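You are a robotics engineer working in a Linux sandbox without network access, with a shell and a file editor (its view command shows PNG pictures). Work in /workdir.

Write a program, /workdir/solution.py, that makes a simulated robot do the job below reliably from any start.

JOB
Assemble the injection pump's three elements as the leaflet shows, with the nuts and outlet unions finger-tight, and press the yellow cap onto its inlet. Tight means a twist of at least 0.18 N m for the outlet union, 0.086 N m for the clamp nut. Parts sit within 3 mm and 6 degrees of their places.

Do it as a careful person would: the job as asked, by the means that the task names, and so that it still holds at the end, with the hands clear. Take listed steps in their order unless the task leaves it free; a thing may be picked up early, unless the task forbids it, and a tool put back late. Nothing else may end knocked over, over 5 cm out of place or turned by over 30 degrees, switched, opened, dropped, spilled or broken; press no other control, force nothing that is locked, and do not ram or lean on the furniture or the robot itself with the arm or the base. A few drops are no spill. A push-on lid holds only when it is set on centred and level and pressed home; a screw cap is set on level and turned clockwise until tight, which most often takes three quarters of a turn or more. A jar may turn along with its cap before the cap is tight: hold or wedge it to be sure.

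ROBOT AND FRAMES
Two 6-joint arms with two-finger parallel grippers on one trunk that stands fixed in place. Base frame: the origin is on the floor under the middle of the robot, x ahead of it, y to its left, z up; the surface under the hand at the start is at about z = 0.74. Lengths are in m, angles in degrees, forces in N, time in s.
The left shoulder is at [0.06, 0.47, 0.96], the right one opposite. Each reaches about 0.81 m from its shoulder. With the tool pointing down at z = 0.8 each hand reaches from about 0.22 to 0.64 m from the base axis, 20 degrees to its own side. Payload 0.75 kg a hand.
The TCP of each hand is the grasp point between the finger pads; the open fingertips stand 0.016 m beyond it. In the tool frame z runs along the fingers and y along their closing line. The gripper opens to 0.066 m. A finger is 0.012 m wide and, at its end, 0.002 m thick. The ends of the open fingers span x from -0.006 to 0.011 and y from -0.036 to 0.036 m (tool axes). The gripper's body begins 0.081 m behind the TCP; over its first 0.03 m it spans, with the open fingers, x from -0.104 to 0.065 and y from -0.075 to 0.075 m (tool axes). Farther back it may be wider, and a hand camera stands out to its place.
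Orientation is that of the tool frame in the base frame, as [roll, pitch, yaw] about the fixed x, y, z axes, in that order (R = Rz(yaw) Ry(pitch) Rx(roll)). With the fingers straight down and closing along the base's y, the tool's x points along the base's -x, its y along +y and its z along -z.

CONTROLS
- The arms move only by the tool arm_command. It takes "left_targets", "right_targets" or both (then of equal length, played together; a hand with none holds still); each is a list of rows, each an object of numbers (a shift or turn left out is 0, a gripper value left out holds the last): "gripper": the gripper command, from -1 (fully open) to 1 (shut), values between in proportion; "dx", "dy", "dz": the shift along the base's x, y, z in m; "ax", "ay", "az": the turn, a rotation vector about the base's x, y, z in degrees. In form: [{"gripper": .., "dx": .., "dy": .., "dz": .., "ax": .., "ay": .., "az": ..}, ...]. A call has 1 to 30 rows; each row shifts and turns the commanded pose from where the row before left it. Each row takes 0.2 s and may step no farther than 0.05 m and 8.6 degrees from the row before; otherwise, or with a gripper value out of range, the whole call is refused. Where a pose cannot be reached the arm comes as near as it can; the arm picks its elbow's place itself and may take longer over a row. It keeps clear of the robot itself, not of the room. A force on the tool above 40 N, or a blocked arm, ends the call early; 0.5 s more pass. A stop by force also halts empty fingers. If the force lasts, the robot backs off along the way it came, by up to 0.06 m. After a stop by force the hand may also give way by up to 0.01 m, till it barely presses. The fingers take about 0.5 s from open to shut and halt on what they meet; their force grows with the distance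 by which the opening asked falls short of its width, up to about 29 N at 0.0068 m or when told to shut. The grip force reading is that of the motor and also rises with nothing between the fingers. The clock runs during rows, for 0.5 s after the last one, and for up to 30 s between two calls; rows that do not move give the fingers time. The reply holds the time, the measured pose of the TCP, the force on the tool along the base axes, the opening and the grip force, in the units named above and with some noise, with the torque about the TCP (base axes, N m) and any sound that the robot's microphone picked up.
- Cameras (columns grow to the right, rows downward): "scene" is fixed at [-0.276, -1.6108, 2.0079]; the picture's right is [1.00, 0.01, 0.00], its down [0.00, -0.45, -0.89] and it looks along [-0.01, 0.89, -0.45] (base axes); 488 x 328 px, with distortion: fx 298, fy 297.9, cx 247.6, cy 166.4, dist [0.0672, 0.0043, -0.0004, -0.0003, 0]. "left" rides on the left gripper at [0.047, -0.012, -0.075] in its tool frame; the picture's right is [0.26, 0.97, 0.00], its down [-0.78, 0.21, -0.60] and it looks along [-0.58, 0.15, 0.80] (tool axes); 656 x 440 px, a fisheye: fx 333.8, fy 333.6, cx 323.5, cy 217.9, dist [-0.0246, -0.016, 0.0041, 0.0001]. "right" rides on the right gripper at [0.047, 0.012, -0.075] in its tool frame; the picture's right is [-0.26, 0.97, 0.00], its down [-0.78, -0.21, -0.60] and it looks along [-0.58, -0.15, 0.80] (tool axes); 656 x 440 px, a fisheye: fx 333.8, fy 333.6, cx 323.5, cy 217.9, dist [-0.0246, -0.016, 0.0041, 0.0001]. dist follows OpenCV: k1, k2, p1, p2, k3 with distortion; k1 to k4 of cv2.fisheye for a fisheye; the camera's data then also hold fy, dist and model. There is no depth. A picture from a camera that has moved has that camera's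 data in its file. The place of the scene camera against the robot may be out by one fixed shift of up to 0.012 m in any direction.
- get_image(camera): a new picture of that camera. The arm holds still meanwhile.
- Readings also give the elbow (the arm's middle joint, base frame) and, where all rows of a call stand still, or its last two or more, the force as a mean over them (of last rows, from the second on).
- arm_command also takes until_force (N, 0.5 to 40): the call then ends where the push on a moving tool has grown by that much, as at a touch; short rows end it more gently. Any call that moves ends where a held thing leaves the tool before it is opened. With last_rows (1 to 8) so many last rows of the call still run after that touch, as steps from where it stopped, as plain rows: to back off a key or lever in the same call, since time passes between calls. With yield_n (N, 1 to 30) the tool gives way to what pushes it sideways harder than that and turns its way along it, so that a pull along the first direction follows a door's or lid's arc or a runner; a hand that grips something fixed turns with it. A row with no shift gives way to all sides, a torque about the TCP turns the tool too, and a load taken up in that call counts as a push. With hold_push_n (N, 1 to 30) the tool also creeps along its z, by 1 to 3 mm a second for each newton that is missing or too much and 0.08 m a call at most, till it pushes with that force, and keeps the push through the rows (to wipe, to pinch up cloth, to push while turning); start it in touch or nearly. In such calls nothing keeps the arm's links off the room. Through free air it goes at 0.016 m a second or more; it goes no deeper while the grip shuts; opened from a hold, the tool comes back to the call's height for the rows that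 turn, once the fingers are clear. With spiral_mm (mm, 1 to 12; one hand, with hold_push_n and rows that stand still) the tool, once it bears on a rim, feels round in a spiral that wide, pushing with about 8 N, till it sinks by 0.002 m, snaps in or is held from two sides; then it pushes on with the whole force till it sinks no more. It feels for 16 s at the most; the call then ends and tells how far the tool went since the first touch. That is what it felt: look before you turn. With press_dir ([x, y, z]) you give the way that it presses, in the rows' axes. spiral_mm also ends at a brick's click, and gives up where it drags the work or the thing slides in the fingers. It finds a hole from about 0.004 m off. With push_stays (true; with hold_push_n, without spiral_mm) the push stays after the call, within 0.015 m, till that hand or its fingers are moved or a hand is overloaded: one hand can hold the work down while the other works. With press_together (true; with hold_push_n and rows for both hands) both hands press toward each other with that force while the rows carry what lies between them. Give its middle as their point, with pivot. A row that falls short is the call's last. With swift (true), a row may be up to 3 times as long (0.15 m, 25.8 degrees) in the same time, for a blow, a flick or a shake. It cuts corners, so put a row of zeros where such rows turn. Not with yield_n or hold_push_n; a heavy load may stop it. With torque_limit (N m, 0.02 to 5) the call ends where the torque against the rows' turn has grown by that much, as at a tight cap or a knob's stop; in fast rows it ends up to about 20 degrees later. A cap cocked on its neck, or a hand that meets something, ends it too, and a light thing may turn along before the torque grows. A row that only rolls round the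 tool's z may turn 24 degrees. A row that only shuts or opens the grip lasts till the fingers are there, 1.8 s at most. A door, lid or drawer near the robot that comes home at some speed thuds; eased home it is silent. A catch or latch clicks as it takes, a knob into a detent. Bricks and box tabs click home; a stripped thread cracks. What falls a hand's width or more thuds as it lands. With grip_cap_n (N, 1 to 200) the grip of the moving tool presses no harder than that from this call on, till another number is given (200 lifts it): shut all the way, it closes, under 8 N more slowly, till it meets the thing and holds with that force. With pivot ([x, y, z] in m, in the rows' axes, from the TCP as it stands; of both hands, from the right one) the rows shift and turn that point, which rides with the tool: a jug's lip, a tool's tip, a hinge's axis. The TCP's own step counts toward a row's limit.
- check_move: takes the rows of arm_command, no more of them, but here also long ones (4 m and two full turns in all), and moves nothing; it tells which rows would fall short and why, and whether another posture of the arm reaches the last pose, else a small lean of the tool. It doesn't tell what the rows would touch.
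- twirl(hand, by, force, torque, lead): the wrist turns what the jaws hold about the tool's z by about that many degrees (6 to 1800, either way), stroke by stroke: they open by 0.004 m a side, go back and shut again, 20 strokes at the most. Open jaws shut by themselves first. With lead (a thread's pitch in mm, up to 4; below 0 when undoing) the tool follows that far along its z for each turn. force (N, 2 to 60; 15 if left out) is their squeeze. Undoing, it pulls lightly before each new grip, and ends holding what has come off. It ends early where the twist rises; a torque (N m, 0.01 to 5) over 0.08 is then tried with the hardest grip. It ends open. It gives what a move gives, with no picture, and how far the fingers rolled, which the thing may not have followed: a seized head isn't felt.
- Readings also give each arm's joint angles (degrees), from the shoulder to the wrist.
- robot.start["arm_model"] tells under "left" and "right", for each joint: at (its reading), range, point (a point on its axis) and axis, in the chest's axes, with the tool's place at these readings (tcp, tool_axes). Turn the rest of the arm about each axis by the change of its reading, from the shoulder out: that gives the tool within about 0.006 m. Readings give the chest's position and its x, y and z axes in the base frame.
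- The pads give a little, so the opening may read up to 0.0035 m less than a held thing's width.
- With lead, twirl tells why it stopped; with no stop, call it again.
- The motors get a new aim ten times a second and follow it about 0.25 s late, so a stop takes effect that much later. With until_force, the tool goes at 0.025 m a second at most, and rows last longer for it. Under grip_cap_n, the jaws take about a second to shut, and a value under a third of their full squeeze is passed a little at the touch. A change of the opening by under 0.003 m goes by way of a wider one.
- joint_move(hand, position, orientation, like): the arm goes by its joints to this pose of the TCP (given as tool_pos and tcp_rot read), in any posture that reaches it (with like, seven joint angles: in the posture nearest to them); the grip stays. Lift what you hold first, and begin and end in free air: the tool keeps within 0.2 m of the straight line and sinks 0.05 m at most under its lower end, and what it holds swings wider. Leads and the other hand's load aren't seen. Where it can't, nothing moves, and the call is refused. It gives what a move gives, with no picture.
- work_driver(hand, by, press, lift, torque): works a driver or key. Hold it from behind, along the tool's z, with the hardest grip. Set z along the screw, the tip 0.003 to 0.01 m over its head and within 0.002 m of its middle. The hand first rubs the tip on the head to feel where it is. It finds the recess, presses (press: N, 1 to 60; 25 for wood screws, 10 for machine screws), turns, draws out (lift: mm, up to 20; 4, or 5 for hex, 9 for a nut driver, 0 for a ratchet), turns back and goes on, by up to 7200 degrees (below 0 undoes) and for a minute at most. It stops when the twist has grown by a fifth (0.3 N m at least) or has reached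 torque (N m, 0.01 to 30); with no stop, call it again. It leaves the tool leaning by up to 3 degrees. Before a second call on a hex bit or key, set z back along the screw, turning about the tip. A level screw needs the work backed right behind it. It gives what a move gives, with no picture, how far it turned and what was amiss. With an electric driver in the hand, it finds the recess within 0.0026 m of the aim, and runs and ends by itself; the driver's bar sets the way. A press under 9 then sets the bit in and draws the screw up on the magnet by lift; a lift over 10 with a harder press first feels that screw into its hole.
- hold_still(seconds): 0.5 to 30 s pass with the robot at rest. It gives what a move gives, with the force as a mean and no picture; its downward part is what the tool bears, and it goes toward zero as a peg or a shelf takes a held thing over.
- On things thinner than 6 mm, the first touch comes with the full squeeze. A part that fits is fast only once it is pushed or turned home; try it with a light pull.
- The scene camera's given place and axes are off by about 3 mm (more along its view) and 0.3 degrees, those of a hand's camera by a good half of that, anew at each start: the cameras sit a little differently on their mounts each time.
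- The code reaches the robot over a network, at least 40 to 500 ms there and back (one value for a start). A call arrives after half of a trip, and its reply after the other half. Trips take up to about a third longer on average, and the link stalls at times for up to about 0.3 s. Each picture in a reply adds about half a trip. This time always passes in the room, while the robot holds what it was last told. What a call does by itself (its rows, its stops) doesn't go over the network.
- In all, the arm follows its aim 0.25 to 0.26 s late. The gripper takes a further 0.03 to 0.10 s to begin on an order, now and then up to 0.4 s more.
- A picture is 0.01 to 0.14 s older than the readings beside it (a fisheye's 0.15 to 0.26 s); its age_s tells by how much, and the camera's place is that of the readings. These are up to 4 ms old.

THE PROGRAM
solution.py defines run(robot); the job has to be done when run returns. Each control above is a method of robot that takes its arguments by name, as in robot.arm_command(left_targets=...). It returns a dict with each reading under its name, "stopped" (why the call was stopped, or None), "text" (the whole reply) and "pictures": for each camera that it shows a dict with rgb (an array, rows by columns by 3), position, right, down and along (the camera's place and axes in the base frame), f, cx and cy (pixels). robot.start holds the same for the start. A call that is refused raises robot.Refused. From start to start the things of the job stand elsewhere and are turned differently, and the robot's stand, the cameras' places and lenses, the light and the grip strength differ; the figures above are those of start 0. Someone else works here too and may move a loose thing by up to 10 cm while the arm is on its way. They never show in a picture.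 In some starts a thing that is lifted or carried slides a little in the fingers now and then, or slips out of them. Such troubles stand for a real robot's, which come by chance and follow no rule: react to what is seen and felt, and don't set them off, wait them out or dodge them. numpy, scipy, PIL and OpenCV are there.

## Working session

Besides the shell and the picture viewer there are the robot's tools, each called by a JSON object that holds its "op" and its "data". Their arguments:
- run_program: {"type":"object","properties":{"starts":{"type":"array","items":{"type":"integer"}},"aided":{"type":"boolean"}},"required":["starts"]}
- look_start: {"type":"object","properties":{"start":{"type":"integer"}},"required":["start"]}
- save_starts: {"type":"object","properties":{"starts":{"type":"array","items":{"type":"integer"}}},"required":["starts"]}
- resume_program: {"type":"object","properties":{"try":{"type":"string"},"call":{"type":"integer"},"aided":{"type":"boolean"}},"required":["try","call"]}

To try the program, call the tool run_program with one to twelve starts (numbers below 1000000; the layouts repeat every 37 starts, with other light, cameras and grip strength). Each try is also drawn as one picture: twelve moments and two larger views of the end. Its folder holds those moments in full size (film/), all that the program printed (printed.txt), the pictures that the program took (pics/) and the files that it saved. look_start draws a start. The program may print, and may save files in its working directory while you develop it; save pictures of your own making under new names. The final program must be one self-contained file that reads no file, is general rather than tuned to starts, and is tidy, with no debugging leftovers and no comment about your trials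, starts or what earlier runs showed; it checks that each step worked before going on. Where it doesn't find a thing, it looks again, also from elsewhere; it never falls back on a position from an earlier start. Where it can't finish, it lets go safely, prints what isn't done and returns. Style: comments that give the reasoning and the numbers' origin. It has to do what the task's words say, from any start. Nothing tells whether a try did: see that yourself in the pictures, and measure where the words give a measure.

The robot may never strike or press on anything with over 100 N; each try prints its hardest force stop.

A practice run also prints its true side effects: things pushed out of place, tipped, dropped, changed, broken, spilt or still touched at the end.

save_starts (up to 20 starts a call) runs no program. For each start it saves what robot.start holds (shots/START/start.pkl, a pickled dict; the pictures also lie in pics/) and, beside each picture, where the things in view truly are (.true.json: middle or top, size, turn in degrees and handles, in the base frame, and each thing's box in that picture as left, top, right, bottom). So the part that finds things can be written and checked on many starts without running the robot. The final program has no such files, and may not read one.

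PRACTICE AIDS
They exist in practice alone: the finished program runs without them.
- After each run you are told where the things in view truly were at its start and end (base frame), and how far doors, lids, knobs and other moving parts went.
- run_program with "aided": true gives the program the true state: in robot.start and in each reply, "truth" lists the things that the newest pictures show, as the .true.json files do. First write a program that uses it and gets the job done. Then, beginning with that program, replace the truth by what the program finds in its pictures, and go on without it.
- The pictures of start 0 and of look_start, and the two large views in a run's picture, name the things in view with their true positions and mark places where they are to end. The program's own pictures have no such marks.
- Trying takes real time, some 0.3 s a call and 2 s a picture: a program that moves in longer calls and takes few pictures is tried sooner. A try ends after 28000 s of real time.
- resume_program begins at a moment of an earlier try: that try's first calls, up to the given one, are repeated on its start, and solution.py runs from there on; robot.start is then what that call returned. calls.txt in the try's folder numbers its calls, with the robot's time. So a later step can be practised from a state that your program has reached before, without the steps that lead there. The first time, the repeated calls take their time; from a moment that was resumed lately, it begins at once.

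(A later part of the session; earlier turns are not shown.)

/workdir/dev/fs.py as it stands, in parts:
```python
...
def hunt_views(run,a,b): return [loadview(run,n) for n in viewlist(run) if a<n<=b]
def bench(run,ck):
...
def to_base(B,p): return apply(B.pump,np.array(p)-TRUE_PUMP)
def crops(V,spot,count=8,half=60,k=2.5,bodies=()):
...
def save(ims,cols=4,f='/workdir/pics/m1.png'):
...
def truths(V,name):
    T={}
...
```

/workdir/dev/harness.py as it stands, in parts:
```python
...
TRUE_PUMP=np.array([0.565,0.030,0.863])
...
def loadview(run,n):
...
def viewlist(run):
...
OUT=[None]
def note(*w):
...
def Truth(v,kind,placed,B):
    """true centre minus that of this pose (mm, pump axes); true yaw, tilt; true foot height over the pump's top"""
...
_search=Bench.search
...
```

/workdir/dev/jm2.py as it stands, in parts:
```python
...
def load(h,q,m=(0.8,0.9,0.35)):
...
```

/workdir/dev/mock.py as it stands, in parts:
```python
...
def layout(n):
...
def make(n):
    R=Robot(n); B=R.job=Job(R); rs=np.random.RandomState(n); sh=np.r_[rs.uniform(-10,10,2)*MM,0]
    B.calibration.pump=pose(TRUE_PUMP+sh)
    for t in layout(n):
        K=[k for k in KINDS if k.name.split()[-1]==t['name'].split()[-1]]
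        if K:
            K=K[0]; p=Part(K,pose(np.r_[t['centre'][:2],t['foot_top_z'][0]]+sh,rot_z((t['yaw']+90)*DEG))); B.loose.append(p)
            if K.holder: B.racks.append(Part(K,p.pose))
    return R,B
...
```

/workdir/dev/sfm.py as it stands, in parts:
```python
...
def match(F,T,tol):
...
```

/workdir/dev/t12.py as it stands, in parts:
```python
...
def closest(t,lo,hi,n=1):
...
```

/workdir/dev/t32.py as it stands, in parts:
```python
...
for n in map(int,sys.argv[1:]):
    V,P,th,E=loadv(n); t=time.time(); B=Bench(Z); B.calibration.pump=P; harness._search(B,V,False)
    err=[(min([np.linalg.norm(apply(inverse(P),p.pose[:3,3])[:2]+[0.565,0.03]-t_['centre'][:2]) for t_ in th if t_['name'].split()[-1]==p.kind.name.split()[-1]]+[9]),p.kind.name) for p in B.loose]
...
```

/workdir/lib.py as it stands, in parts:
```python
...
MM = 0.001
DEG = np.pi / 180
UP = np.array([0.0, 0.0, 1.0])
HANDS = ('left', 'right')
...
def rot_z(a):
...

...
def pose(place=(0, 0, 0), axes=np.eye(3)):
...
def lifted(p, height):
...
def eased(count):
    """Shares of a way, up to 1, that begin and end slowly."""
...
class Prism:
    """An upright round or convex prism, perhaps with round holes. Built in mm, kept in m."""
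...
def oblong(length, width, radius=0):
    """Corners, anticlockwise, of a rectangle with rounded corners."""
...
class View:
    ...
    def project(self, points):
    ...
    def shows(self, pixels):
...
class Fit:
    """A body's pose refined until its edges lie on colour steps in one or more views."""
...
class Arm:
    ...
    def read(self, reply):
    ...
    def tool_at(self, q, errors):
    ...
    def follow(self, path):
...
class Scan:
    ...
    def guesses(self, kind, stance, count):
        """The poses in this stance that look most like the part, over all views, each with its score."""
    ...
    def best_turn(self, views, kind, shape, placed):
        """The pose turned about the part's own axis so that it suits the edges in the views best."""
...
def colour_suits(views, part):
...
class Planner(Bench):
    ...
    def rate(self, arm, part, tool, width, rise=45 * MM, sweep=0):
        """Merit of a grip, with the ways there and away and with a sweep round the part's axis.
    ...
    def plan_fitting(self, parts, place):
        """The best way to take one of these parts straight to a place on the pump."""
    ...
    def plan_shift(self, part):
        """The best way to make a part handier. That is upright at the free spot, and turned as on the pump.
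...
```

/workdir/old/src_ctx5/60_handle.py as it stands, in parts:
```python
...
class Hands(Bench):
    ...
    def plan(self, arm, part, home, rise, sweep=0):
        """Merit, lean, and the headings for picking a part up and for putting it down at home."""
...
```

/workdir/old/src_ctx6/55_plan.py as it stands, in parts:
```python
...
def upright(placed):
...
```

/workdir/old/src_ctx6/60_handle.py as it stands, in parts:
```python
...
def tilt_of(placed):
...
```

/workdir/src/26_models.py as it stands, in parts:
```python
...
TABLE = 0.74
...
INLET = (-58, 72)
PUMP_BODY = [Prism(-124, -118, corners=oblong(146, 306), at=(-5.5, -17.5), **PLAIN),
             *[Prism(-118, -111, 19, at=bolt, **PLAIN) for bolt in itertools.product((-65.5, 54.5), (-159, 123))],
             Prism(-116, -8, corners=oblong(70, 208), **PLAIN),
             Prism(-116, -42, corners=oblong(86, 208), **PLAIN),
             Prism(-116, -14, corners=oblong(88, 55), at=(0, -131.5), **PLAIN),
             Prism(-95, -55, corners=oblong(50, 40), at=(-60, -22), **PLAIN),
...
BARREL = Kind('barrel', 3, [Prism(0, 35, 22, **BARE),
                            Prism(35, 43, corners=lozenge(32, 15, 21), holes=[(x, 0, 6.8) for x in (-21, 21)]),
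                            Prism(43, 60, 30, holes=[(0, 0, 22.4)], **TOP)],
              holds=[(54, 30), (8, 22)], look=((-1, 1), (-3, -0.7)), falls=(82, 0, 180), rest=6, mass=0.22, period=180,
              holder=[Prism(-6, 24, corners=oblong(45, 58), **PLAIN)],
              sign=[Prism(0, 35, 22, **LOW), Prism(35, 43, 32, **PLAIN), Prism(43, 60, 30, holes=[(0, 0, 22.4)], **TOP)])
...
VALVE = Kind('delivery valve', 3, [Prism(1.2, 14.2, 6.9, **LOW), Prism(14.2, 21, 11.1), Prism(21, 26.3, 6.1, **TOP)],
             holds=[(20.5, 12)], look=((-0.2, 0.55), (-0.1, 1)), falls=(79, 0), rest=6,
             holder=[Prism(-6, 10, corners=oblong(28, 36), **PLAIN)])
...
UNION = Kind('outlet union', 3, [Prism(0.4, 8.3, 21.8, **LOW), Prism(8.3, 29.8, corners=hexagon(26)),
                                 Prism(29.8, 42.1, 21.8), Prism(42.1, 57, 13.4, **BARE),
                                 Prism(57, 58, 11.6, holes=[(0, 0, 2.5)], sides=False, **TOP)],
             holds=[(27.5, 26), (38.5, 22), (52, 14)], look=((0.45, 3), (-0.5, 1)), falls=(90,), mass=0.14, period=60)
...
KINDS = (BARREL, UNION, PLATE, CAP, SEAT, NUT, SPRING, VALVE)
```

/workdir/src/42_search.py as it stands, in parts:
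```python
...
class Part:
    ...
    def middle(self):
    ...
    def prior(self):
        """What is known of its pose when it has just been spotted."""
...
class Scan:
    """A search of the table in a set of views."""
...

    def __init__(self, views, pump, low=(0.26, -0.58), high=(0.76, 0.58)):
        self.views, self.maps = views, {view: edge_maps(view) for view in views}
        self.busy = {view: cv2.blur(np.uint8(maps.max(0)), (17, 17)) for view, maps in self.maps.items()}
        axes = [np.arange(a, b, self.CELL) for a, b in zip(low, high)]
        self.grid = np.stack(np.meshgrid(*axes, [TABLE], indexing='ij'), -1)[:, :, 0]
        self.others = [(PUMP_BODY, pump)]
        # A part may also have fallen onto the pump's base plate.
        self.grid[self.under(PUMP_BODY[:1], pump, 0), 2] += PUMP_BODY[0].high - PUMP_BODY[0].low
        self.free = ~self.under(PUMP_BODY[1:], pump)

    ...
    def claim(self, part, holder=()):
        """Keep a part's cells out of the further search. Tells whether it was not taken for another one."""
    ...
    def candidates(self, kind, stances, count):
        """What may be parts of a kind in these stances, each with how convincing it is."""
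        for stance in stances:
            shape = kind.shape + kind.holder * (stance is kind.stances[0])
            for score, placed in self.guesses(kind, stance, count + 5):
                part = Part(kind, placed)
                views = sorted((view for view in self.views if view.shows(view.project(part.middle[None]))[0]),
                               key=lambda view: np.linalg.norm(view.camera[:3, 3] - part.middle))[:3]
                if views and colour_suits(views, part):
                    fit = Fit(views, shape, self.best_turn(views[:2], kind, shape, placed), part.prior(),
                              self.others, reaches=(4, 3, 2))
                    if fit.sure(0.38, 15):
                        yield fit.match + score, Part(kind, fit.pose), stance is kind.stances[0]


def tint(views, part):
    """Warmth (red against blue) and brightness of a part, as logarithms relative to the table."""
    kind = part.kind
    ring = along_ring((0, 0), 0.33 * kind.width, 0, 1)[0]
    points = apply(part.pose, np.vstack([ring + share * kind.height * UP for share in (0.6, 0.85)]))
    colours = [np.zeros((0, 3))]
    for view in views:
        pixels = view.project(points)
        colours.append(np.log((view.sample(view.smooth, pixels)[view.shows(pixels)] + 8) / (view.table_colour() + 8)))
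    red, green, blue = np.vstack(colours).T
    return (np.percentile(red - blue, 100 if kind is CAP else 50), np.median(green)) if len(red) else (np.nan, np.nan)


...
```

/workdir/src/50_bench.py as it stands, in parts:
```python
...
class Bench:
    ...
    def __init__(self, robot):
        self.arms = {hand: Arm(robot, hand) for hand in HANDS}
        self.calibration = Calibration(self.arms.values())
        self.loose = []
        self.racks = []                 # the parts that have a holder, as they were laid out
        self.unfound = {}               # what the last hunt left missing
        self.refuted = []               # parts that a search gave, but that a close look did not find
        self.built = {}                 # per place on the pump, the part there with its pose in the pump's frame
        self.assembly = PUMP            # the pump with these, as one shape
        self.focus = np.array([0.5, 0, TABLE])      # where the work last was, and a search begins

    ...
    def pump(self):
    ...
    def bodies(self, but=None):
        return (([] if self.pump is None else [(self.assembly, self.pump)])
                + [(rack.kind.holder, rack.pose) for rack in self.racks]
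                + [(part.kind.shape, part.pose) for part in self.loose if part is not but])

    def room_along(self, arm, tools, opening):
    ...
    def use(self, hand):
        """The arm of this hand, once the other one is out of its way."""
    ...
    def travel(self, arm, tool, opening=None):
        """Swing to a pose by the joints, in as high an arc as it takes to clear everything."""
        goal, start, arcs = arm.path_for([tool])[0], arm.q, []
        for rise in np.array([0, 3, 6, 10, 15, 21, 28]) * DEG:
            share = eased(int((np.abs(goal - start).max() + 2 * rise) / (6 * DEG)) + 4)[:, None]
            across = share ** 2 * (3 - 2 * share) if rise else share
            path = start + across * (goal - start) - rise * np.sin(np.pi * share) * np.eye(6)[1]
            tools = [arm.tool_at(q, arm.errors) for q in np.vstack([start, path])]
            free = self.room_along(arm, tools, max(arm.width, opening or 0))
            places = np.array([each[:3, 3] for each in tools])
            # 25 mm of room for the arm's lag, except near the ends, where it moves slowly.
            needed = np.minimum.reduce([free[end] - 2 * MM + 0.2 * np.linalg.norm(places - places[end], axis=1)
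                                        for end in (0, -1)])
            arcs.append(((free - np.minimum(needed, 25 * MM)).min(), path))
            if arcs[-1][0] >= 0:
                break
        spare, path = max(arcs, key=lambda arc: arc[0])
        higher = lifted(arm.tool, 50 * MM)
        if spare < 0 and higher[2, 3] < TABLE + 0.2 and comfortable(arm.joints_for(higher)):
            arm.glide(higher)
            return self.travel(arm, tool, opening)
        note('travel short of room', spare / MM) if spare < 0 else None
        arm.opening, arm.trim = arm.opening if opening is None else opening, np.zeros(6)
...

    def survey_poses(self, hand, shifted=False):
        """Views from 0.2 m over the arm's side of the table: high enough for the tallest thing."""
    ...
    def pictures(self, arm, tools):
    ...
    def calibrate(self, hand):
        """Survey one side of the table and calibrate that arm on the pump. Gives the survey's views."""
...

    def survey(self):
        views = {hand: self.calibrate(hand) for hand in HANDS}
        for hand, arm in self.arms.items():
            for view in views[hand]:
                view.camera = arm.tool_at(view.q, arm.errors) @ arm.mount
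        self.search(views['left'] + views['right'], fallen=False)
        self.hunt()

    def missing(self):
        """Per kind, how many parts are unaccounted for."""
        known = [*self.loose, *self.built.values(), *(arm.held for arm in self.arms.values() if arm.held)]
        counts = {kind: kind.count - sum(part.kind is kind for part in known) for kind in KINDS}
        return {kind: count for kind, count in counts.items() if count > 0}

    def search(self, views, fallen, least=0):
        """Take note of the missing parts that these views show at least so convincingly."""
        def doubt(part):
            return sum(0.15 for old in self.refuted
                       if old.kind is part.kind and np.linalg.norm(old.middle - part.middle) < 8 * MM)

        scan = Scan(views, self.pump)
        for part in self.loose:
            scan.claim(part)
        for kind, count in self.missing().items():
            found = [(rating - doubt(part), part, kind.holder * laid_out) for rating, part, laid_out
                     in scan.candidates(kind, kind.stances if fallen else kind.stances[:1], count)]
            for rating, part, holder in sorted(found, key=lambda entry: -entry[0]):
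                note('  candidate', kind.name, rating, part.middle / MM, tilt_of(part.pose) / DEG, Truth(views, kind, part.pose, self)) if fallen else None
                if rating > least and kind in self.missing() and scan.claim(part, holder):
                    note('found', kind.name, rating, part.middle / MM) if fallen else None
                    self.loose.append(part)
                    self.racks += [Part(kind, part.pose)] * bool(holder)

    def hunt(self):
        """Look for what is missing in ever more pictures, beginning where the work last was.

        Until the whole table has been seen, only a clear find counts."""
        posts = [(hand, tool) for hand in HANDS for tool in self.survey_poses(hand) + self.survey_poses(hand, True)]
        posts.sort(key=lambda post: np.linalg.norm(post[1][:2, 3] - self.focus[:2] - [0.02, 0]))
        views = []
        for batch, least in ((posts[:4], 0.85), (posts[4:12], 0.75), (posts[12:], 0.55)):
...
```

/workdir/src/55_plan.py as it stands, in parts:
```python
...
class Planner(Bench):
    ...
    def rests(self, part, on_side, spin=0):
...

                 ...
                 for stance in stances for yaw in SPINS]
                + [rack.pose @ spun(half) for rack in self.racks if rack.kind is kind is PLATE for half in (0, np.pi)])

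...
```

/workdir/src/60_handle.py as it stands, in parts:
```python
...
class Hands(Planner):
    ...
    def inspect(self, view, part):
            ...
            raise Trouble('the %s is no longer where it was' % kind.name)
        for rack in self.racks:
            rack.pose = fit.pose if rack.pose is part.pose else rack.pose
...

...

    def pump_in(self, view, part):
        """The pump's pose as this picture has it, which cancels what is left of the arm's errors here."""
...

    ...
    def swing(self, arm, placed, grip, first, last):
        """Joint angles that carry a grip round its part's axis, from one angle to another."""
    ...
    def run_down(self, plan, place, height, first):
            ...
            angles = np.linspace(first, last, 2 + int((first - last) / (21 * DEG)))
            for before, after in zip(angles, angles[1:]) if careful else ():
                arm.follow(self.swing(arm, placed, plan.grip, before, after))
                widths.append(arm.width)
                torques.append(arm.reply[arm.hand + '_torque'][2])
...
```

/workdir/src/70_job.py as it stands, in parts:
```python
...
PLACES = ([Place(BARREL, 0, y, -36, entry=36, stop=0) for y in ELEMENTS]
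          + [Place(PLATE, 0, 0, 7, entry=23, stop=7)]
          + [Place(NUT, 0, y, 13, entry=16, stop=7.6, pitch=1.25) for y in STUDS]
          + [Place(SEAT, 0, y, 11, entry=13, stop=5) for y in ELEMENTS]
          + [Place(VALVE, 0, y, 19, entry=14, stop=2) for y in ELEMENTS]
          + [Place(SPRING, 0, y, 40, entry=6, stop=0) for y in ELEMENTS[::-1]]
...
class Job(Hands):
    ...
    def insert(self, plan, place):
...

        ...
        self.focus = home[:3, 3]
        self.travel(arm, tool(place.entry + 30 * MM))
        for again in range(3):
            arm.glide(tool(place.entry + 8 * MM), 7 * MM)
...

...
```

```bash
cd /workdir; python3 - <<'EOF'
def sub(p,a,b,n=1):
    s=open(p).read(); assert s.count(a)==n,(p,a,s.count(a)); open(p,'w').write(s.replace(a,b))
sub('src/26_models.py',"look=((-1, 1), (-3, -0.7)), falls=(82, 0, 180)","look=((-1, 0.5), (-3, -0.25)), falls=(82, 0, 180)")
sub('src/42_search.py',"""                views = sorted((view for view in self.views if view.shows(view.project(part.middle[None]))[0]),
                               key=lambda view: np.linalg.norm(view.camera[:3, 3] - part.middle))[:3]
""","""                views = nearest(self.views, part.middle)
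""")
sub('src/42_search.py',"""def tint(views, part):""","""def nearest(views, point):
    \"\"\"The three views that show a point from closest.\"\"\"
    return sorted((view for view in views if view.shows(view.project(point[None]))[0]),
                  key=lambda view: np.linalg.norm(view.camera[:3, 3] - point))[:3]


def tint(views, part):""")
sub('src/42_search.py',"high=(0.76, 0.58)","high=(0.78, 0.58)")
s=open('src/50_bench.py').read()
i=s.index("    def survey(self):")
s=s[:i]+'''    def survey(self):
        views = {hand: self.calibrate(hand) for hand in HANDS}
        for hand, arm in self.arms.items():
            for view in views[hand]:
                view.camera = arm.tool_at(view.q, arm.errors) @ arm.mount
        self.search(views['left'] + views['right'], 0)
        self.hunt()
        self.first_views = views['left'] + views['right']

    def missing(self):
        """Per kind, how many parts are unaccounted for."""
        known = [*self.loose, *self.built.values(), *(arm.held for arm in self.arms.values() if arm.held)]
        counts = {kind: kind.count - sum(part.kind is kind for part in known) for kind in KINDS}
        return {kind: count for kind, count in counts.items() if count > 0}

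    def doubt(self, part):
        """What speaks against a find: a close look refuted it, or its edges were there from the first."""
        def among(parts):
            return sum(old.kind is part.kind and np.linalg.norm(old.middle - part.middle) < 8 * MM for old in parts)

        views = [] if among(self.layout) else nearest(self.first_views, part.middle)
        before = Fit(views, part.kind.shape, part.pose, part.prior(), [(PUMP_BODY, self.pump)], reaches=(3, 2)).match
        # Some parts look much the same either way up, and far more often they are upright.
        return 0.15 * among(self.refuted) + max(before - 0.2, 0) + 0.1 * (tilt_of(part.pose) > 135 * DEG)

    def search(self, views, least):
        """Take note of the missing parts that these views show at least so convincingly.

        At first all are as they were laid out; later they may have fallen."""
        scan = Scan(views, self.pump)
        for part in self.loose:
            scan.claim(part)
        for kind, count in self.missing().items():
            found = [(rating - self.doubt(part), part, laid_out) for rating, part, laid_out
                     in scan.candidates(kind, kind.stances if self.first_views else kind.stances[:1], count)]
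            for rating, part, laid_out in sorted(found, key=lambda entry: -entry[0]):
                note('  candidate', kind.name, rating, self.doubt(part), part.middle / MM, tilt_of(part.pose) / DEG, Truth(views, kind, part.pose, self)) if least else None
                if rating > least and kind in self.missing() and scan.claim(part, kind.holder * laid_out):
                    note('found', kind.name, rating, part.middle / MM) if least else None
                    self.loose.append(part)
                    self.layout += [Part(kind, part.pose)] * laid_out

    def hunt(self):
        """Look for what is missing in ever more pictures, beginning where the work last was.

        Until the whole table has been seen, only a clear find counts."""
        posts = [(hand, tool) for hand in HANDS for tool in self.survey_poses(hand) + self.survey_poses(hand, True)]
        posts.sort(key=lambda post: np.linalg.norm(post[1][:2, 3] - self.focus[:2] + [0.04, 0]))
        views = []
        for batch, least in ((posts[:4], 0.6), (posts[4:12], 0.55), (posts[12:], 0.42)):
            if self.missing():
                for hand, tool in sorted(batch, key=lambda post: post[0]):
                    views += self.pictures(self.use(hand), [tool])
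                self.search(views, least)
        self.unfound = self.missing()

'''
s=s.replace("""        self.racks = []                 # the parts that have a holder, as they were laid out
""","""        self.layout = []                # the parts as they were laid out, which tells where their holders are
        self.first_views = []           # the table as it was before the work
""").replace("[(rack.kind.holder, rack.pose) for rack in self.racks]","[(part.kind.holder, part.pose) for part in self.layout]")
open('src/50_bench.py','w').write(s)
sub('src/55_plan.py',"for rack in self.racks if","for rack in self.layout if")
sub('src/60_handle.py',"for rack in self.racks:","for rack in self.layout:")
sub('dev/harness.py',"J.racks","J.layout")
sub('dev/mock.py',"if K.holder: B.racks.append","B.layout.append")
sub('dev/t32.py',"harness._search(B,V,False)","harness._search(B,V,0)")
EOF
python3 build.py; grep -n "racks" src/*.py dev/harness.py; cd dev; cat > t58.py <<'EOF'
from fs import *
import re
def cases():
    for run in sorted(glob.glob('/workdir/runs/'+sys.argv[1])):
        run=os.path.basename(run); seen=set()
        for l in open(f'/workdir/runs/{run}/notes.txt'):
            m=re.match(r'(\d+) TROUBLE lib.Trouble: (practice drop|the jaws did not|.*no longer)',l)
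            if m: yield run,int(m[1])
import glob
part=int(sys.argv[2])
for k,(run,c) in enumerate(cases()):
    if k%2!=part: continue
    B=bench(run,'trouble%d'%c); N=viewlist(run)
    for a in B.arms.values(): a.held=None
    if not hasattr(B,'layout'):
        S=bench(run,'survey'); B.layout=[Part(p.kind,p.pose) for p in S.loose]
    first=[loadview(run,n) for n in N if n<70]; 
    F=[]
    for v in first:
        a=B.arms[v.hand]; v.mount=a.mount; v.camera=a.tool_at(v.q,a.errors)@a.mount
        if v.tool[2,3]<0.975 and np.arccos(-v.tool[2,2])<25*DEG: F.append(v)
    B.first_views=F
    V=[]
    for n in N:
        if n>c:
            v=loadview(run,n)
            if v.held is None and abs(v.tool[2,3]-0.95)<0.012 and v.width>0.06: V.append(v)
            elif V: break
            if len(V)==24: break
    print('###',run,c,len(F),len(V),{k.name:c for k,c in B.missing().items()},flush=True)
    for cnt,least in ((4,0.6),(12,0.55),(24,0.42)):
        if B.missing() and len(V)>=min(cnt,20): print(' stage',cnt); harness._search(B,V[:cnt],least)
EOF
(python3 t58.py '039*' 0 > /tmp/a.txt 2>&1 & python3 t58.py '039*' 1 > /tmp/b.txt 2>&1; wait); cat /tmp/a.txt /tmp/b.txt | cut -c1-120 | awk '/candidate/{c++; if(c>3) next} /stage/{c=0} {print}'
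```

```text
### 039_start1 441 14 4 {'valve seat': 1}
 stage 4
   candidate valve seat 0.91 0.00 [431.4 277.8 751.4] 0.0054 T[-1.6 -1.1 0.5] y-114 t0 z-123
 found valve seat 0.91 [431.4 277.8 751.4]
   candidate valve seat 0.75 0.10 [431.3 275.5 750.6] 175.92 T[-1.5 1.2 1.3] y-114 t0 z-123
   candidate valve seat 0.51 0.15 [479.8 137.6 749.5] 101.26 T--
### 039_start10 509 14 4 {'barrel': 1, 'clamp nut': 1}
 stage 4
   candidate barrel 0.44 0.0527 [763.0 -229.4 776.0] 0.0086 T--
   candidate clamp nut 0.95 0.00 [543.3 -373.3 745.4] 0.0037 T[2.0 -0.7 0.2] y-109 t0 z-123
 found clamp nut 0.95 [543.3 -373.3 745.4]
   candidate clamp nut 0.84 0.10 [540.7 -373.4 745.4] 177.55 T[4.5 -0.6 0.2] y-109 t0 z-123
### 039_start10 704 14 24 {'barrel': 1, 'delivery valve': 1}
 stage 4
 stage 12
   candidate delivery valve 0.49 0.0451 [479.7 -247.1 745.6] 78.49 T--
   candidate delivery valve 0.47 0.0616 [480.0 -272.4 745.6] 78.44 T--
   candidate delivery valve 0.43 0.09 [480.2 -310.3 745.6] 78.69 T--
 stage 24
   candidate delivery valve 0.31 0.16 [779.2 -250.3 759.1] 0.0032 T--
   candidate delivery valve 0.29 0.19 [777.7 -180.6 745.9] 79.22 T--
### 039_start2 85 14 24 {'barrel': 1}
 stage 4
 stage 12
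   candidate barrel 0.71 0.00 [763.0 -308.7 755.5] 83.58 T[-3.9 1.3 0.0] y-82 t82 z-135
 found barrel 0.71 [763.0 -308.7 755.5]
### 039_start4 383 14 24 {'barrel': 1, 'clamp plate': 1}
 stage 4
 stage 12
 stage 24
   candidate barrel 0.87 0.00 [731.1 170.2 754.3] 82.36 T[1.9 -0.3 0.0] y-103 t82 z-135
 found barrel 0.87 [731.1 170.2 754.3]
### 039_start8 85 14 24 {'barrel': 1}
 stage 4
 stage 12
   candidate barrel 0.44 0.12 [755.4 -239.7 754.8] 80.71 T--
 stage 24
   candidate barrel 0.33 0.23 [744.7 -163.2 755.7] 89.05 T--
### 039_start9 452 14 24 {'clamp nut': 1}
 stage 4
   candidate clamp nut 0.42 0.17 [480.4 294.8 747.9] 103.88 T--
   candidate clamp nut 0.29 0.34 [480.2 268.4 748.0] 103.98 T--
 stage 12
   candidate clamp nut 0.20 0.27 [709.7 158.3 745.9] 178.80 T--
 stage 24
   candidate clamp nut 0.20 0.27 [709.7 158.3 745.9] 178.80 T--
### 039_start10 113 14 24 {'barrel': 1}
 stage 4
 stage 12
 stage 24
### 039_start10 552 14 12 {'barrel': 1, 'clamp nut': 1}
 stage 4
 stage 12
   candidate clamp nut 0.85 0.00 [406.7 38.1 744.7] 0.0075 T[-0.9 0.1 1.1] y-21 t0 z-123
 found clamp nut 0.85 [406.7 38.1 744.7]
### 039_start12 161 14 24 {'barrel': 1}
 stage 4
   candidate barrel 0.77 0.00 [677.0 207.5 757.0] 81.56 T[-1.0 -0.8 -1.8] y129 t82 z-135
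 found barrel 0.77 [677.0 207.5 757.0]
### 039_start4 135 14 24 {'barrel': 1}
 stage 4
   candidate barrel 0.84 0.00 [731.5 169.8 753.8] 83.40 T[1.6 0.0 0.5] y-103 t82 z-135
 found barrel 0.84 [731.5 169.8 753.8]
### 039_start6 137 14 24 {'barrel': 1}
 stage 4
   candidate barrel 0.65 0.10 [593.0 346.0 771.3] 178.47 T[1.3 -1.0 -1.9] y-109 t180 z-123
 found barrel 0.65 [593.0 346.0 771.3]
   candidate barrel 0.47 0.00 [512.1 69.9 776.0] 0.0027 T[51.2 -34.4 81.4] y-90 t0 z-35
   candidate barrel 0.36 0.10 [739.3 -17.5 769.9] 174.67 T--
### 039_start9 318 14 4 {'clamp nut': 1}
 stage 4
   candidate clamp nut 0.98 0.00 [421.4 -296.4 745.3] 0.0009 T[2.4 1.6 0.5] y-80 t0 z-123
 found clamp nut 0.98 [421.4 -296.4 745.3]
   candidate clamp nut 0.93 0.10 [419.4 -298.2 745.3] 177.51 T[4.3 3.4 0.5] y-80 t0 z-123
   candidate clamp nut 0.52 0.11 [476.5 -246.9 748.0] 101.05 T[-52.4 -48.4 -2.2] y-80 t0 z-123
### 039_start9 926 14 24 {'outlet union': 1, 'clamp nut': 1}
 stage 4
   candidate outlet union 0.63 0.00 [350.4 -3.8 754.5] 89.83 T[1.4 -0.6 -1.7] y-62 t90 z-130
 found outlet union 0.63 [350.4 -3.8 754.5]
   candidate clamp nut 0.37 0.10 [381.1 22.2 745.8] 178.80 T[-0.1 0.2 1.9] y-16 t95 z-127
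   candidate clamp nut 0.37 0.23 [482.6 326.4 748.3] 102.17 T--
 stage 12
 stage 24
   candidate clamp nut 0.48 0.14 [481.9 234.7 748.3] 102.10 T--
 found clamp nut 0.48 [481.9 234.7 748.3]
   candidate clamp nut 0.33 0.22 [482.2 285.6 748.2] 102.25 T--
```

```bash
cd /workdir/dev; cat > t59.py <<'EOF'
from fs import *
ims=[]
for run,a,b,ck,K in (('039_start9',349,430,'trouble438',NUT),('039_start10',704,782,'trouble704',VALVE),('039_start4',383,461,'trouble383',PLATE)):
    V=hunt_views(run,a,b); B=bench(run,ck); T=[t for t in truths(V,K.name) if t['centre'][2]<0.8 and (t['tilt']>10 or K is PLATE)]; c=to_base(B,T[-1]['centre']); print(run,c*1000,T[-1])
    ims+=crops(V,c,4,*((30,5) if K is not PLATE else (150,1)))
    S=Scan(V,B.pump,c[:2]-0.03,c[:2]+0.03)
    for st in K.stances:
      for score,placed in S.guesses(K,st,2):
        part=Part(K,placed); views=nearest(V,part.middle)
        fit = Fit(views, K.shape, S.best_turn(views[:2], K, K.shape, placed), part.prior(),S.others, reaches=(4, 3, 2))
        print('  %3.0f'%(tilt_of(st)/DEG),'%.2f'%score,(part.middle-c)*1000,placed[:3,2],np.array(tint(views,part)),colour_suits(views,part),'%.2f'%fit.match,fit.count)
save(ims)
EOF
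python3 t59.py
```

```text
039_start9 [387.    18.41 747.72] {'name': 'clamp nut', 'centre': [0.384, 0.021, 0.748], 'size': [0.019, 0.019, 0.011], 'yaw': 19.0, 'tilt': 95, 'foot_top_z': [0.736, 0.761]}
    0 0.09 [-2.5   0.   -2.42] [0. 0. 1.] [ 0.21 -0.13] True 0.33 234
  104 0.08 [-2.5   2.5   0.11] [ 0.49 -0.84 -0.24] [ 0.21 -0.12] True 0.45 162
  180 0.08 [ 0.    0.   -2.42] [ 0. -0. -1.] [ 0.18 -0.23] True 0.34 131
039_start10 [530.11 148.92 755.76] {'name': 'delivery valve', 'centre': [0.526, 0.148, 0.756], 'size': [0.012, 0.012, 0.027], 'yaw': 150.0, 'tilt': 79, 'foot_top_z': [0.745, 0.766]}
   79 0.10 [ 2.5  -2.5  -4.09] [0.28 0.94 0.19] [ 0.23 -0.32] False 0.54 130
   79 0.08 [-12.5   12.5   -4.09] [-0.98 -0.04  0.19] [ 0.08 -0.27] False 0.44 126
039_start4 [ 666.01 -256.51  751.42] {'name': 'clamp plate', 'centre': [0.668, -0.253, 0.752], 'size': [0.204, 0.044, 0.006], 'yaw': -80.0, 'tilt': 25, 'foot_top_z': [0.74, 0.764]}
```

View /workdir/pics/m1.png

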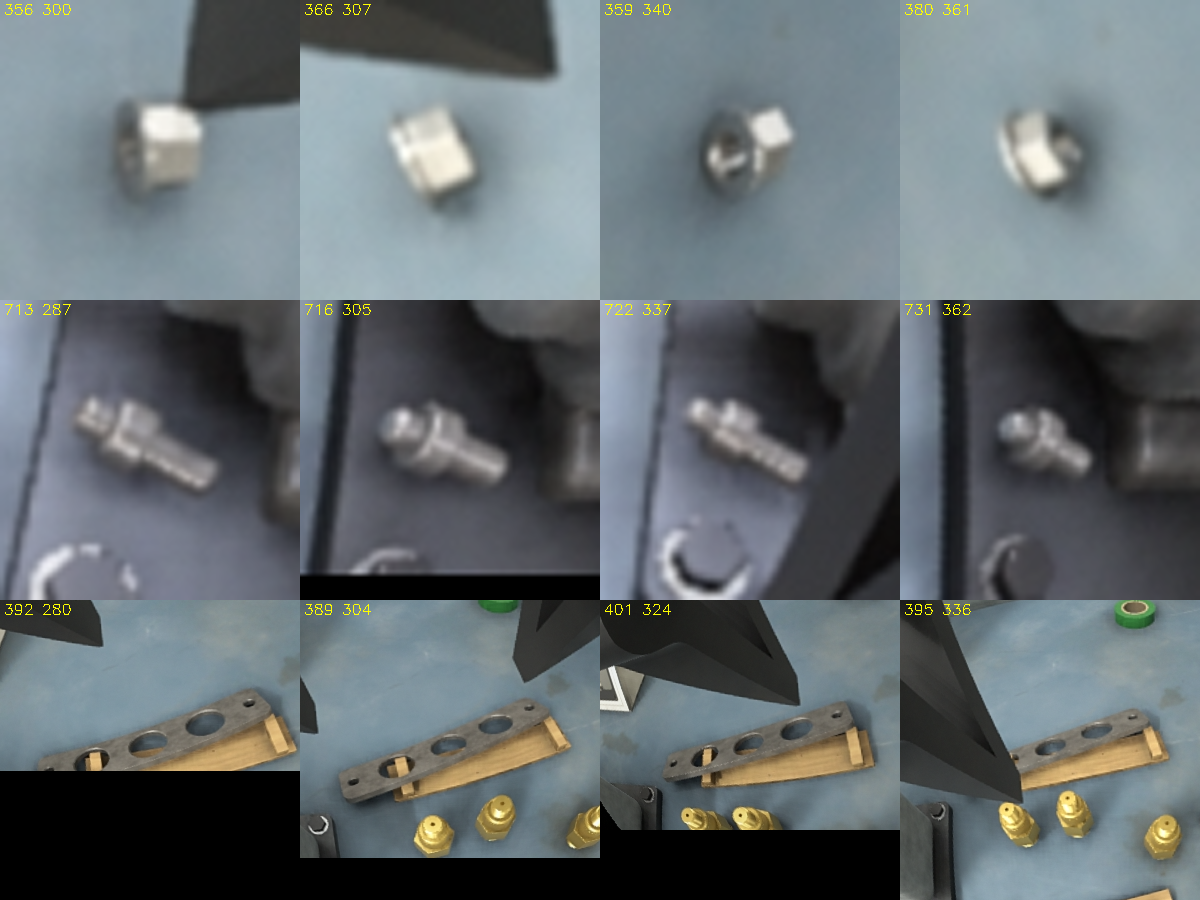

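```bash
cd /workdir; python3 - <<'EOF'
def sub(p,a,b,n=1):
    s=open(p).read(); assert s.count(a)==n,(p,a,s.count(a)); open(p,'w').write(s.replace(a,b))
sub('src/26_models.py',"Prism(-124, -118, corners=oblong(146, 306)","Prism(-124, -114, corners=oblong(146, 306)")
sub('src/26_models.py',"Prism(-118, -111, 19, at=bolt","Prism(-114, -108, 19, at=bolt")
sub('src/26_models.py',"look=((-0.2, 0.55), (-0.1, 1))","look=((-0.2, 0.55), (-0.4, 1))")
sub('src/42_search.py',"self.guesses(kind, stance, count + 5)","self.guesses(kind, stance, count + 5 * len(stances))")
sub('src/50_bench.py',"""            share = eased(int((np.abs(goal - start).max() + 2 * rise) / (6 * DEG)) + 4)[:, None]""",
"""            share = eased(int((np.abs(goal - start).max() + 2 * rise) / ((4.5 if arm.held else 6) * DEG)) + 4)[:, None]""")
sub('src/70_job.py',"""        self.travel(arm, tool(place.entry + 30 * MM))
""","""        self.carry(arm, tool(place.entry + 30 * MM))
""")
sub('src/60_handle.py',"""    def pump_in(self, view, part):""",'''    def carry(self, arm, tool):
        """Take the held part to a pose over the pump.

        A barrel or union would bounce far, so it goes low and by the open front, where it stays within reach."""
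        front = pose(-0.125 * self.pump[:3, 3] * (1 - UP) / np.linalg.norm(self.pump[:2, 3])) @ tool
        drops = np.arange((front @ arm.held.pose)[2, 3] - TABLE - 45 * MM, 0, -15 * MM)
        for porch in (lifted(front, -drop) for drop in drops if arm.held.kind in (BARREL, UNION)):
            if all(map(comfortable, map(arm.joints_for, (porch, front)))) and self.room_along(arm, [porch], arm.width) > 20 * MM:
                self.travel(arm, porch)
                self.travel(arm, front)
                break
        self.travel(arm, tool)

    def pump_in(self, view, part):''')
sub('src/60_handle.py',"""            for before, after in zip(angles, angles[1:]) if careful else ():
                arm.follow(self.swing(arm, placed, plan.grip, before, after))
""","""            for before, after in zip(angles, angles[1:]) if careful else ():
                arm.follow(self.swing(arm, placed, plan.grip, before, after))
""")
EOF
python3 build.py; cd dev; cat > t60.py <<'EOF'
from mock import *
def case(n,K,xy,yaw,st,took=1):
    R,B=make(n); B.hunt=lambda *a:None; harness.OUT[0]=open('/tmp/mock%d.txt'%n,'w')
    ps=[p for p in B.loose if p.kind is K]
    for p in ps: B.loose.remove(p)
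    S=K.stances[st]; part=Part(K,pose(np.r_[xy,TABLE]+B.pump[:3,3]*[1,1,0]-TRUE_PUMP*[1,1,0],rot_z(yaw*DEG))@pose(Part(K,S).middle*(UP-1))@S); B.loose.append(part)
    place=[p for p in PLACES if p.kind is K][0]; t=time.time()
    print(K.name,xy,part.pose[:3,2],end=' '); pl=B.plan_fitting([part],place); sh=B.plan_shift(part)
    print('fit %.1f shift %.1f'%(pl.merit,sh.merit),sh.arm and (sh.arm.hand,'goal tilt %.0f'%(tilt_of(sh.goal)/DEG),'pick rate %.1f'%B.rate(sh.arm,part,part.pose@sh.grip,sh.width),'tool',(part.pose@sh.grip)[:3,2]),'%.0fs'%(time.time()-t),flush=True)
if sys.argv[1]=='0':
    case(2,BARREL,(0.673,0.21),95,1); case(4,BARREL,(0.731,0.174),105,1); case(6,BARREL,(0.598,0.339),-20,3); case(2,BARREL,(0.755,-0.308),253,1); case(2,BARREL,(0.711,0.327),0,1); case(2,BARREL,(0.711,0.327),180,1)
else:
    for yaw in (0,90,180,270): case(1,UNION,(0.58,-0.24),yaw,1)
    for yaw in (0,90,180,270): case(1,BARREL,(0.44,0.05),yaw,1)
EOF
(python3 t60.py 0 > /tmp/a.txt 2>&1 & python3 t60.py 1 > /tmp/b.txt 2>&1; wait); cat /tmp/a.txt /tmp/b.txt
```

```text
barrel (0.673, 0.21) [0.99 0.09 0.14] fit -inf shift -inf None 12s
barrel (0.731, 0.174) [0.96 0.26 0.14] fit -inf shift -inf None 8s
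barrel (0.598, 0.339) [-0. -0. -1.] fit -inf shift -9.0 ('left', 'goal tilt 82', 'pick rate 6.0', 'tool', array([ 0.45, -0.54, -0.71])) 10s
barrel (0.755, -0.308) [-0.95  0.29  0.14] fit 7.7 shift 8.6 ('right', 'goal tilt 0', 'pick rate 6.0', 'tool', array([ 0.64, -0.2 , -0.74])) 11s
barrel (0.711, 0.327) [ 0.   -0.99  0.14] fit -inf shift -inf None 7s
barrel (0.711, 0.327) [0.   0.99 0.14] fit -inf shift -inf None 7s
outlet union (0.58, -0.24) [ 0. -1.  0.] fit 1.4 shift 6.0 ('right', 'goal tilt 0', 'pick rate 6.0', 'tool', array([-0.  ,  0.64, -0.77])) 27s
outlet union (0.58, -0.24) [ 1. -0.  0.] fit -inf shift -7.3 ('right', 'goal tilt 90', 'pick rate 5.8', 'tool', array([ 0.  ,  0.5 , -0.87])) 22s
outlet union (0.58, -0.24) [0. 1. 0.] fit -inf shift -8.0 ('right', 'goal tilt 90', 'pick rate 5.5', 'tool', array([ 0.,  0., -1.])) 21s
outlet union (0.58, -0.24) [-1.  0.  0.] fit -inf shift 6.0 ('right', 'goal tilt 0', 'pick rate 6.0', 'tool', array([ 0.64, -0.13, -0.75])) 24s
barrel (0.44, 0.05) [ 0.   -0.99  0.14] fit -inf shift 6.4 ('right', 'goal tilt 0', 'pick rate 5.0', 'tool', array([ 0.3 ,  0.38, -0.88])) 9s
barrel (0.44, 0.05) [ 0.99 -0.    0.14] fit -inf shift -8.2 ('right', 'goal tilt 82', 'pick rate 6.6', 'tool', array([ 0.68,  0.14, -0.72])) 9s
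barrel (0.44, 0.05) [0.   0.99 0.14] fit -inf shift 8.5 ('left', 'goal tilt 0', 'pick rate 5.9', 'tool', array([ 0.11, -0.67, -0.73])) 9s
barrel (0.44, 0.05) [-0.99  0.    0.14] fit 8.4 shift 8.6 ('right', 'goal tilt 0', 'pick rate 6.0', 'tool', array([ 0.67, -0.  , -0.74])) 8s
```

```bash
cd /workdir/runs; python3 - <<'EOF'
import pickle,sys,numpy as np
sys.path[:0]=['/workdir','/workdir/dev']
for run,a,b in (('039_start1',309,341),('039_start9',294,308)):
    L=pickle.load(open(run+'/log.pkl','rb')); print(run)
    for n,name,k,r,dt in L:
        if a<=n<=b and name!='get_image':
            h='right'
            print('  ',n,name,[(len(b),b[0,-1].round(2),b[-1,-1].round(2)) for a_,b in k.items() if 'targets' in a_],r.get(h+'_tool_pos'),r.get(h+'_tcp_rot'),r.get(h+'_grip_width'),r.get(h+'_torque'),(r.get('stopped') or '')[:30])
EOF
grep -h -B2 "~ tight" 039*/notes.txt | cut -c1-130
```

```text
039_start1
   309 joint_move [] [0.5591, -0.0599, 0.9011] [178.9, 29.6, -168.4] 0.0128 [-0.08, -0.14, -0.02] 
   310 arm_command [(10, np.float32(0.26), np.float32(1.0))] [0.5649, -0.0656, 0.9048] [-179.0, 31.6, -108.3] 0.0127 [0.05, -0.29, -0.08] 
   311 arm_command [(3, np.float32(1.0), np.float32(1.0))] [0.5626, -0.0646, 0.9042] [179.9, 31.3, -129.2] 0.0127 [-0.02, 0.28, 0.02] 
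   312 arm_command [(4, np.float32(1.0), np.float32(1.0))] [0.5601, -0.0626, 0.9031] [179.3, 30.6, -148.9] 0.0127 [0.11, 0.1, 0.02] 
   313 arm_command [(3, np.float32(1.0), np.float32(1.0))] [0.5586, -0.0601, 0.9012] [179.3, 29.8, -167.9] 0.0127 [0.2, -0.02, 0.16] 
   314 joint_move [] [0.5584, -0.0601, 0.9013] [179.4, 29.8, -168.0] 0.0127 [0.2, -0.24, 0.09] 
   315 arm_command [(10, np.float32(0.26), np.float32(1.0))] [0.5652, -0.0641, 0.9063] [-179.0, 31.5, -108.5] 0.0127 [-0.01, -0.19, -0.07] 
   316 arm_command [(3, np.float32(1.0), np.float32(1.0))] [0.5633, -0.0638, 0.9058] [-178.5, 31.7, -126.6] 0.0128 [0.03, 0.15, 0.32] 
   317 arm_command [(4, np.float32(1.0), np.float32(1.0))] [0.5629, -0.0636, 0.9111] [179.2, 31.6, -146.0] 0.0 [-0.28, 0.22, -0.02] stopped in row 4 (right hand):
   318 joint_move [] [0.5627, -0.0637, 0.9114] [179.1, 31.6, -146.0] 0.0 [0.05, -0.15, 0.01] 
   319 arm_command [(1, np.float32(0.58), np.float32(0.58))] [0.5634, -0.0636, 0.9118] [179.3, 31.7, -145.9] 0.014 [0.08, -0.2, 0.02] 
   320 arm_command [(17, np.float32(0.58), np.float32(0.58))] [0.547, -0.0742, 0.9455] [179.1, 31.9, -146.0] 0.014 [0.11, -0.16, 0.0] 
   321 joint_move [] [0.5475, -0.0738, 0.9454] [179.1, 32.2, -146.0] 0.014 [0.03, -0.09, 0.02] 
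   323 arm_command [(5, np.float32(0.17), np.float32(0.17))] [0.5379, -0.0837, 0.9606] [179.5, 31.1, -138.8] 0.0282 [0.06, -0.17, -0.04] 
   324 arm_command [(15, np.float32(0.17), np.float32(0.17))] [0.5617, -0.0646, 0.9052] [179.7, 30.9, -138.9] 0.0282 [-0.07, 0.19, 0.01] 
   325 joint_move [] [0.5616, -0.0647, 0.9056] [179.7, 30.8, -138.9] 0.0282 [0.06, -0.17, 0.01] 
   326 arm_command [(7, np.float32(0.26), np.float32(1.0))] [0.563, -0.0651, 0.906] [-179.7, 31.5, -124.3] 0.013 [-0.19, 0.12, 0.03] 
   327 arm_command [(3, np.float32(1.0), np.float32(1.0))] [0.5627, -0.0638, 0.9112] [179.6, 31.7, -139.0] 0.0001 [-0.05, 0.17, 0.0] 
   328 arm_command [(3, np.float32(1.0), np.float32(1.0))] [0.5624, -0.0635, 0.9112] [179.8, 31.7, -139.1] 0.0001 [-0.2, 0.1, 0.01] stopped in row 1 (right hand):
   329 joint_move [] [0.562, -0.0638, 0.9113] [179.7, 31.6, -139.1] 0.0001 [0.08, -0.19, 0.0] 
   330 arm_command [(1, np.float32(0.57), np.float32(0.57))] [0.5625, -0.0638, 0.9117] [179.9, 31.7, -139.0] 0.0143 [0.07, -0.18, 0.01] 
   331 arm_command [(16, np.float32(0.57), np.float32(0.57))] [0.5474, -0.0756, 0.9446] [179.9, 31.7, -138.9] 0.0143 [0.19, -0.12, -0.02] 
   332 joint_move [] [0.547, -0.076, 0.944] [179.9, 31.5, -138.9] 0.0143 [0.12, -0.15, 0.0] 
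   334 arm_command [(4, np.float32(0.17), np.float32(0.17))] [0.5372, -0.0839, 0.9591] [179.6, 31.1, -139.0] 0.0281 [0.15, -0.07, -0.01] 
   335 arm_command [(15, np.float32(0.17), np.float32(0.17))] [0.5625, -0.0649, 0.9054] [179.8, 31.1, -138.9] 0.0281 [-0.1, 0.17, 0.01] 
   336 joint_move [] [0.5626, -0.0649, 0.9057] [179.8, 31.1, -138.9] 0.0281 [0.08, -0.15, 0.01] 
   337 arm_command [(7, np.float32(0.26), np.float32(1.0))] [0.5636, -0.0646, 0.905] [-179.6, 31.5, -123.3] 0.0129 [0.01, -0.24, -0.06] 
   338 arm_command [(3, np.float32(1.0), np.float32(1.0))] [0.5617, -0.0634, 0.9043] [-179.1, 30.9, -136.3] 0.0134 [0.11, -0.02, 0.34] 
   339 arm_command [(3, np.float32(1.0), np.float32(1.0))] [0.5588, -0.0627, 0.9035] [179.8, 30.0, -152.7] 0.0147 [0.15, -0.05, 0.12] 
   340 joint_move [] [0.5575, -0.0609, 0.9087] [179.9, 30.2, -152.6] 0.0001 [-0.17, 0.01, -0.01] 
   341 arm_command [(1, np.float32(0.57), np.float32(0.57))] [0.5583, -0.0604, 0.9092] [179.8, 30.5, -152.6] 0.0137 [-0.15, 0.11, -0.04] 
039_start9
   294 joint_move [] [0.5583, -0.0647, 0.901] [176.1, 27.8, -171.8] 0.0132 [0.21, -0.18, 0.06] 
   295 arm_command [(10, np.float32(0.26), np.float32(1.0))] [0.5661, -0.0683, 0.9105] [177.5, 33.1, -112.2] 0.0132 [0.0, -0.15, -0.08] 
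   296 arm_command [(3, np.float32(1.0), np.float32(1.0))] [0.5645, -0.0682, 0.9085] [176.6, 32.1, -131.8] 0.0137 [-0.02, 0.2, 0.21] 
   297 arm_command [(4, np.float32(1.0), np.float32(1.0))] [0.5636, -0.067, 0.9138] [175.6, 31.8, -142.9] 0.0 [0.04, -0.2, -0.02] stopped in row 4 (right hand):
   298 joint_move [] [0.5634, -0.0671, 0.9138] [175.5, 31.8, -143.0] 0.0 [0.13, -0.17, -0.06] 
   299 arm_command [(1, np.float32(0.58), np.float32(0.58))] [0.5644, -0.0672, 0.9141] [175.7, 32.0, -142.8] 0.0141 [0.05, -0.1, -0.04] 
   300 arm_command [(16, np.float32(0.58), np.float32(0.58))] [0.5491, -0.0793, 0.948] [175.6, 32.3, -142.9] 0.0141 [0.06, -0.23, -0.02] 
   301 joint_move [] [0.5488, -0.0795, 0.9475] [175.6, 32.2, -142.9] 0.0141 [0.14, -0.17, -0.03] 
   303 arm_command [(4, np.float32(0.17), np.float32(0.17))] [0.5378, -0.0875, 0.9623] [175.5, 31.3, -143.0] 0.0279 [0.18, -0.16, -0.02] 
   304 arm_command [(15, np.float32(0.17), np.float32(0.17))] [0.563, -0.0679, 0.9059] [175.6, 30.9, -143.1] 0.0279 [-0.07, 0.14, 0.02] 
   305 joint_move [] [0.5629, -0.068, 0.9059] [175.6, 30.8, -143.1] 0.0279 [0.16, -0.18, -0.01] 
   306 arm_command [(7, np.float32(0.26), np.float32(1.0))] [0.5646, -0.0692, 0.9078] [176.5, 32.4, -124.4] 0.0136 [0.02, -0.29, -0.08] 
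   307 arm_command [(3, np.float32(1.0), np.float32(1.0))] [0.5631, -0.0677, 0.9059] [176.2, 31.3, -139.7] 0.0143 [-0.04, 0.21, 0.16] 
   308 joint_move [] [0.5629, -0.0677, 0.9058] [176.3, 31.3, -139.8] 0.0143 [0.18, -0.24, 0.0] 
333 pump [-0.9 -1.8 2.0 -0.1 0.2 -0.1] 0.74 825
333 locate [-0.6 0.5 0.5 0.8 0.1 -4.7] 0.73 150 T-
339 ~ tight -0.53 [12.9 13.4 14.7] [-6.0 34.0 12.0] 0.41 T-
--
702 ~ 0.62 [25.4 25.4 25.4 25.4] [9.0 7.0 3.0 10.0] 0.09 -1.21 T[0.6 0.0 -1.3] y-9 t0 z17
707 ~ 0.37 [25.4 25.4 25.4 25.4] [-2.0 6.0 3.0 11.0] -1.42 -1.25 T[0.6 0.0 -1.3] y-69 t0 z17
712 ~ tight 0.12 [25.4 25.4 25.4 26.3] [-1.0 8.0 23.0 68.0] 0.53 T[0.6 0.0 -1.3] y-122 t0 z17
--
299 ~ 0.41 [12.7 12.7 12.7 12.7] [-7.0 3.0 1.0 0.0] 1.03 0.92 T-
304 ~ 0.20 [12.7 12.7 12.7 12.7] [-6.0 3.0 5.0 16.0] -0.27 0.40 T-
307 ~ tight -0.0042 [12.7 13.3] [1.0 27.0] 0.0285 T-
--
635 ~ 0.62 [25.4 25.4 25.4 25.4] [7.0 4.0 3.0 7.0] 0.92 0.34 T[-0.6 -0.5 -0.6] y-10 t0 z17
640 ~ 0.37 [25.4 25.4 25.4 25.4] [-10.0 2.0 6.0 8.0] 0.34 -0.12 T[-0.6 0.5 -0.6] y-69 t0 z17
645 ~ tight 0.12 [25.4 25.4 25.4 26.2] [-4.0 5.0 21.0 79.0] 0.21 T[-0.6 0.5 -0.6] y-123 t0 z17
--
302 ~ 0.41 [13.1 13.1 13.1 13.1] [-8.0 6.0 4.0 4.0] 0.38 -0.83 T-
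307 ~ 0.20 [13.0 13.0 13.0 13.0] [-11.0 6.0 1.0 7.0] -0.53 -1.02 T-
311 ~ tight -0.0042 [13.1 13.2 13.8] [-8.0 28.0 19.0] -0.0013 T-
--
645 ~ 0.37 [25.7 25.7 25.7 25.7] [-9.0 5.0 4.0 18.0] -0.28 0.0532 T[0.2 -0.4 -1.5] y-9 t0 z17
650 ~ 0.12 [25.7 25.7 25.7 25.7] [6.0 7.0 5.0 31.0] 0.47 0.19 T[0.2 -0.4 -1.5] y-68 t0 z17
653 ~ tight -0.13 [25.7 27.3] [-6.0 51.0] -1.11 T[0.2 -0.4 -1.5] y-78 t0 z17
--
300 ~ 0.41 [13.2 13.2 13.2 13.2] [-10.0 5.0 3.0 6.0] 0.09 0.48 T-
305 ~ 0.20 [13.2 13.2 13.2 13.2] [1.0 5.0 3.0 16.0] 0.68 0.44 T-
309 ~ tight -0.0042 [13.2 13.4 15.0] [-6.0 36.0 17.0] -1.68 T-
--
642 ~ 0.62 [25.3 25.3 25.3 25.3] [3.0 5.0 3.0 8.0] 0.58 1.55 T[0.0 -0.3 -1.4] y-10 t0 z17
647 ~ 0.37 [25.4 25.4 25.4 25.4] [-1.0 7.0 4.0 9.0] -0.48 1.26 T[0.0 -0.3 -1.4] y-69 t0 z17
652 ~ tight 0.12 [25.4 25.4 25.4 26.4] [-9.0 3.0 26.0 78.0] -0.14 T[0.0 -0.3 -1.4] y-123 t0 z17
--
300 ~ 0.41 [13.0 13.0 13.0 13.0] [7.0 5.0 0.0 5.0] 0.53 0.12 T-
305 ~ 0.20 [13.0 13.0 13.0 13.0] [8.0 4.0 6.0 15.0] -0.45 -0.14 T-
309 ~ tight -0.0042 [13.1 12.9 14.6] [-5.0 39.0 16.0] 0.0679 T-
--
665 ~ 0.62 [25.4 25.4 25.4 25.4] [14.0 9.0 0.0 11.0] 1.07 0.96 T[-0.4 -0.2 -0.8] y-10 t0 z17
670 ~ 0.37 [25.4 25.4 25.4 25.4] [-9.0 11.0 3.0 5.0] -0.46 0.42 T[-0.4 -0.2 -0.8] y-69 t0 z17
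675 ~ tight 0.12 [25.4 25.4 25.4 26.1] [8.0 9.0 22.0 79.0] -0.60 T[-0.4 -0.2 -0.8] y-124 t0 z17
--
302 pump [-0.9 -1.8 1.0 -0.2 -0.1 0.1] 0.66 819
302 locate [-0.4 0.3 0.3 0.4 0.1 -1.5] 0.72 148 T-
307 ~ tight -0.68 [13.6 14.3] [-8.0 16.0] -0.81 T-
--
1094 ~ 0.62 [25.4 25.4 25.4 25.4] [-12.0 7.0 7.0 8.0] 0.15 1.18 T[-0.2 -1.3 -0.2] y-9 t0 z17
1099 ~ 0.37 [25.5 25.5 25.5 25.5] [-12.0 3.0 7.0 8.0] 0.46 1.11 T[-0.2 -1.3 -0.2] y-69 t0 z17
1104 ~ tight 0.12 [25.5 25.5 25.5 26.9] [-4.0 7.0 24.0 61.0] 1.05 T[-0.2 -1.3 -0.2] y-121 t0 z17
```

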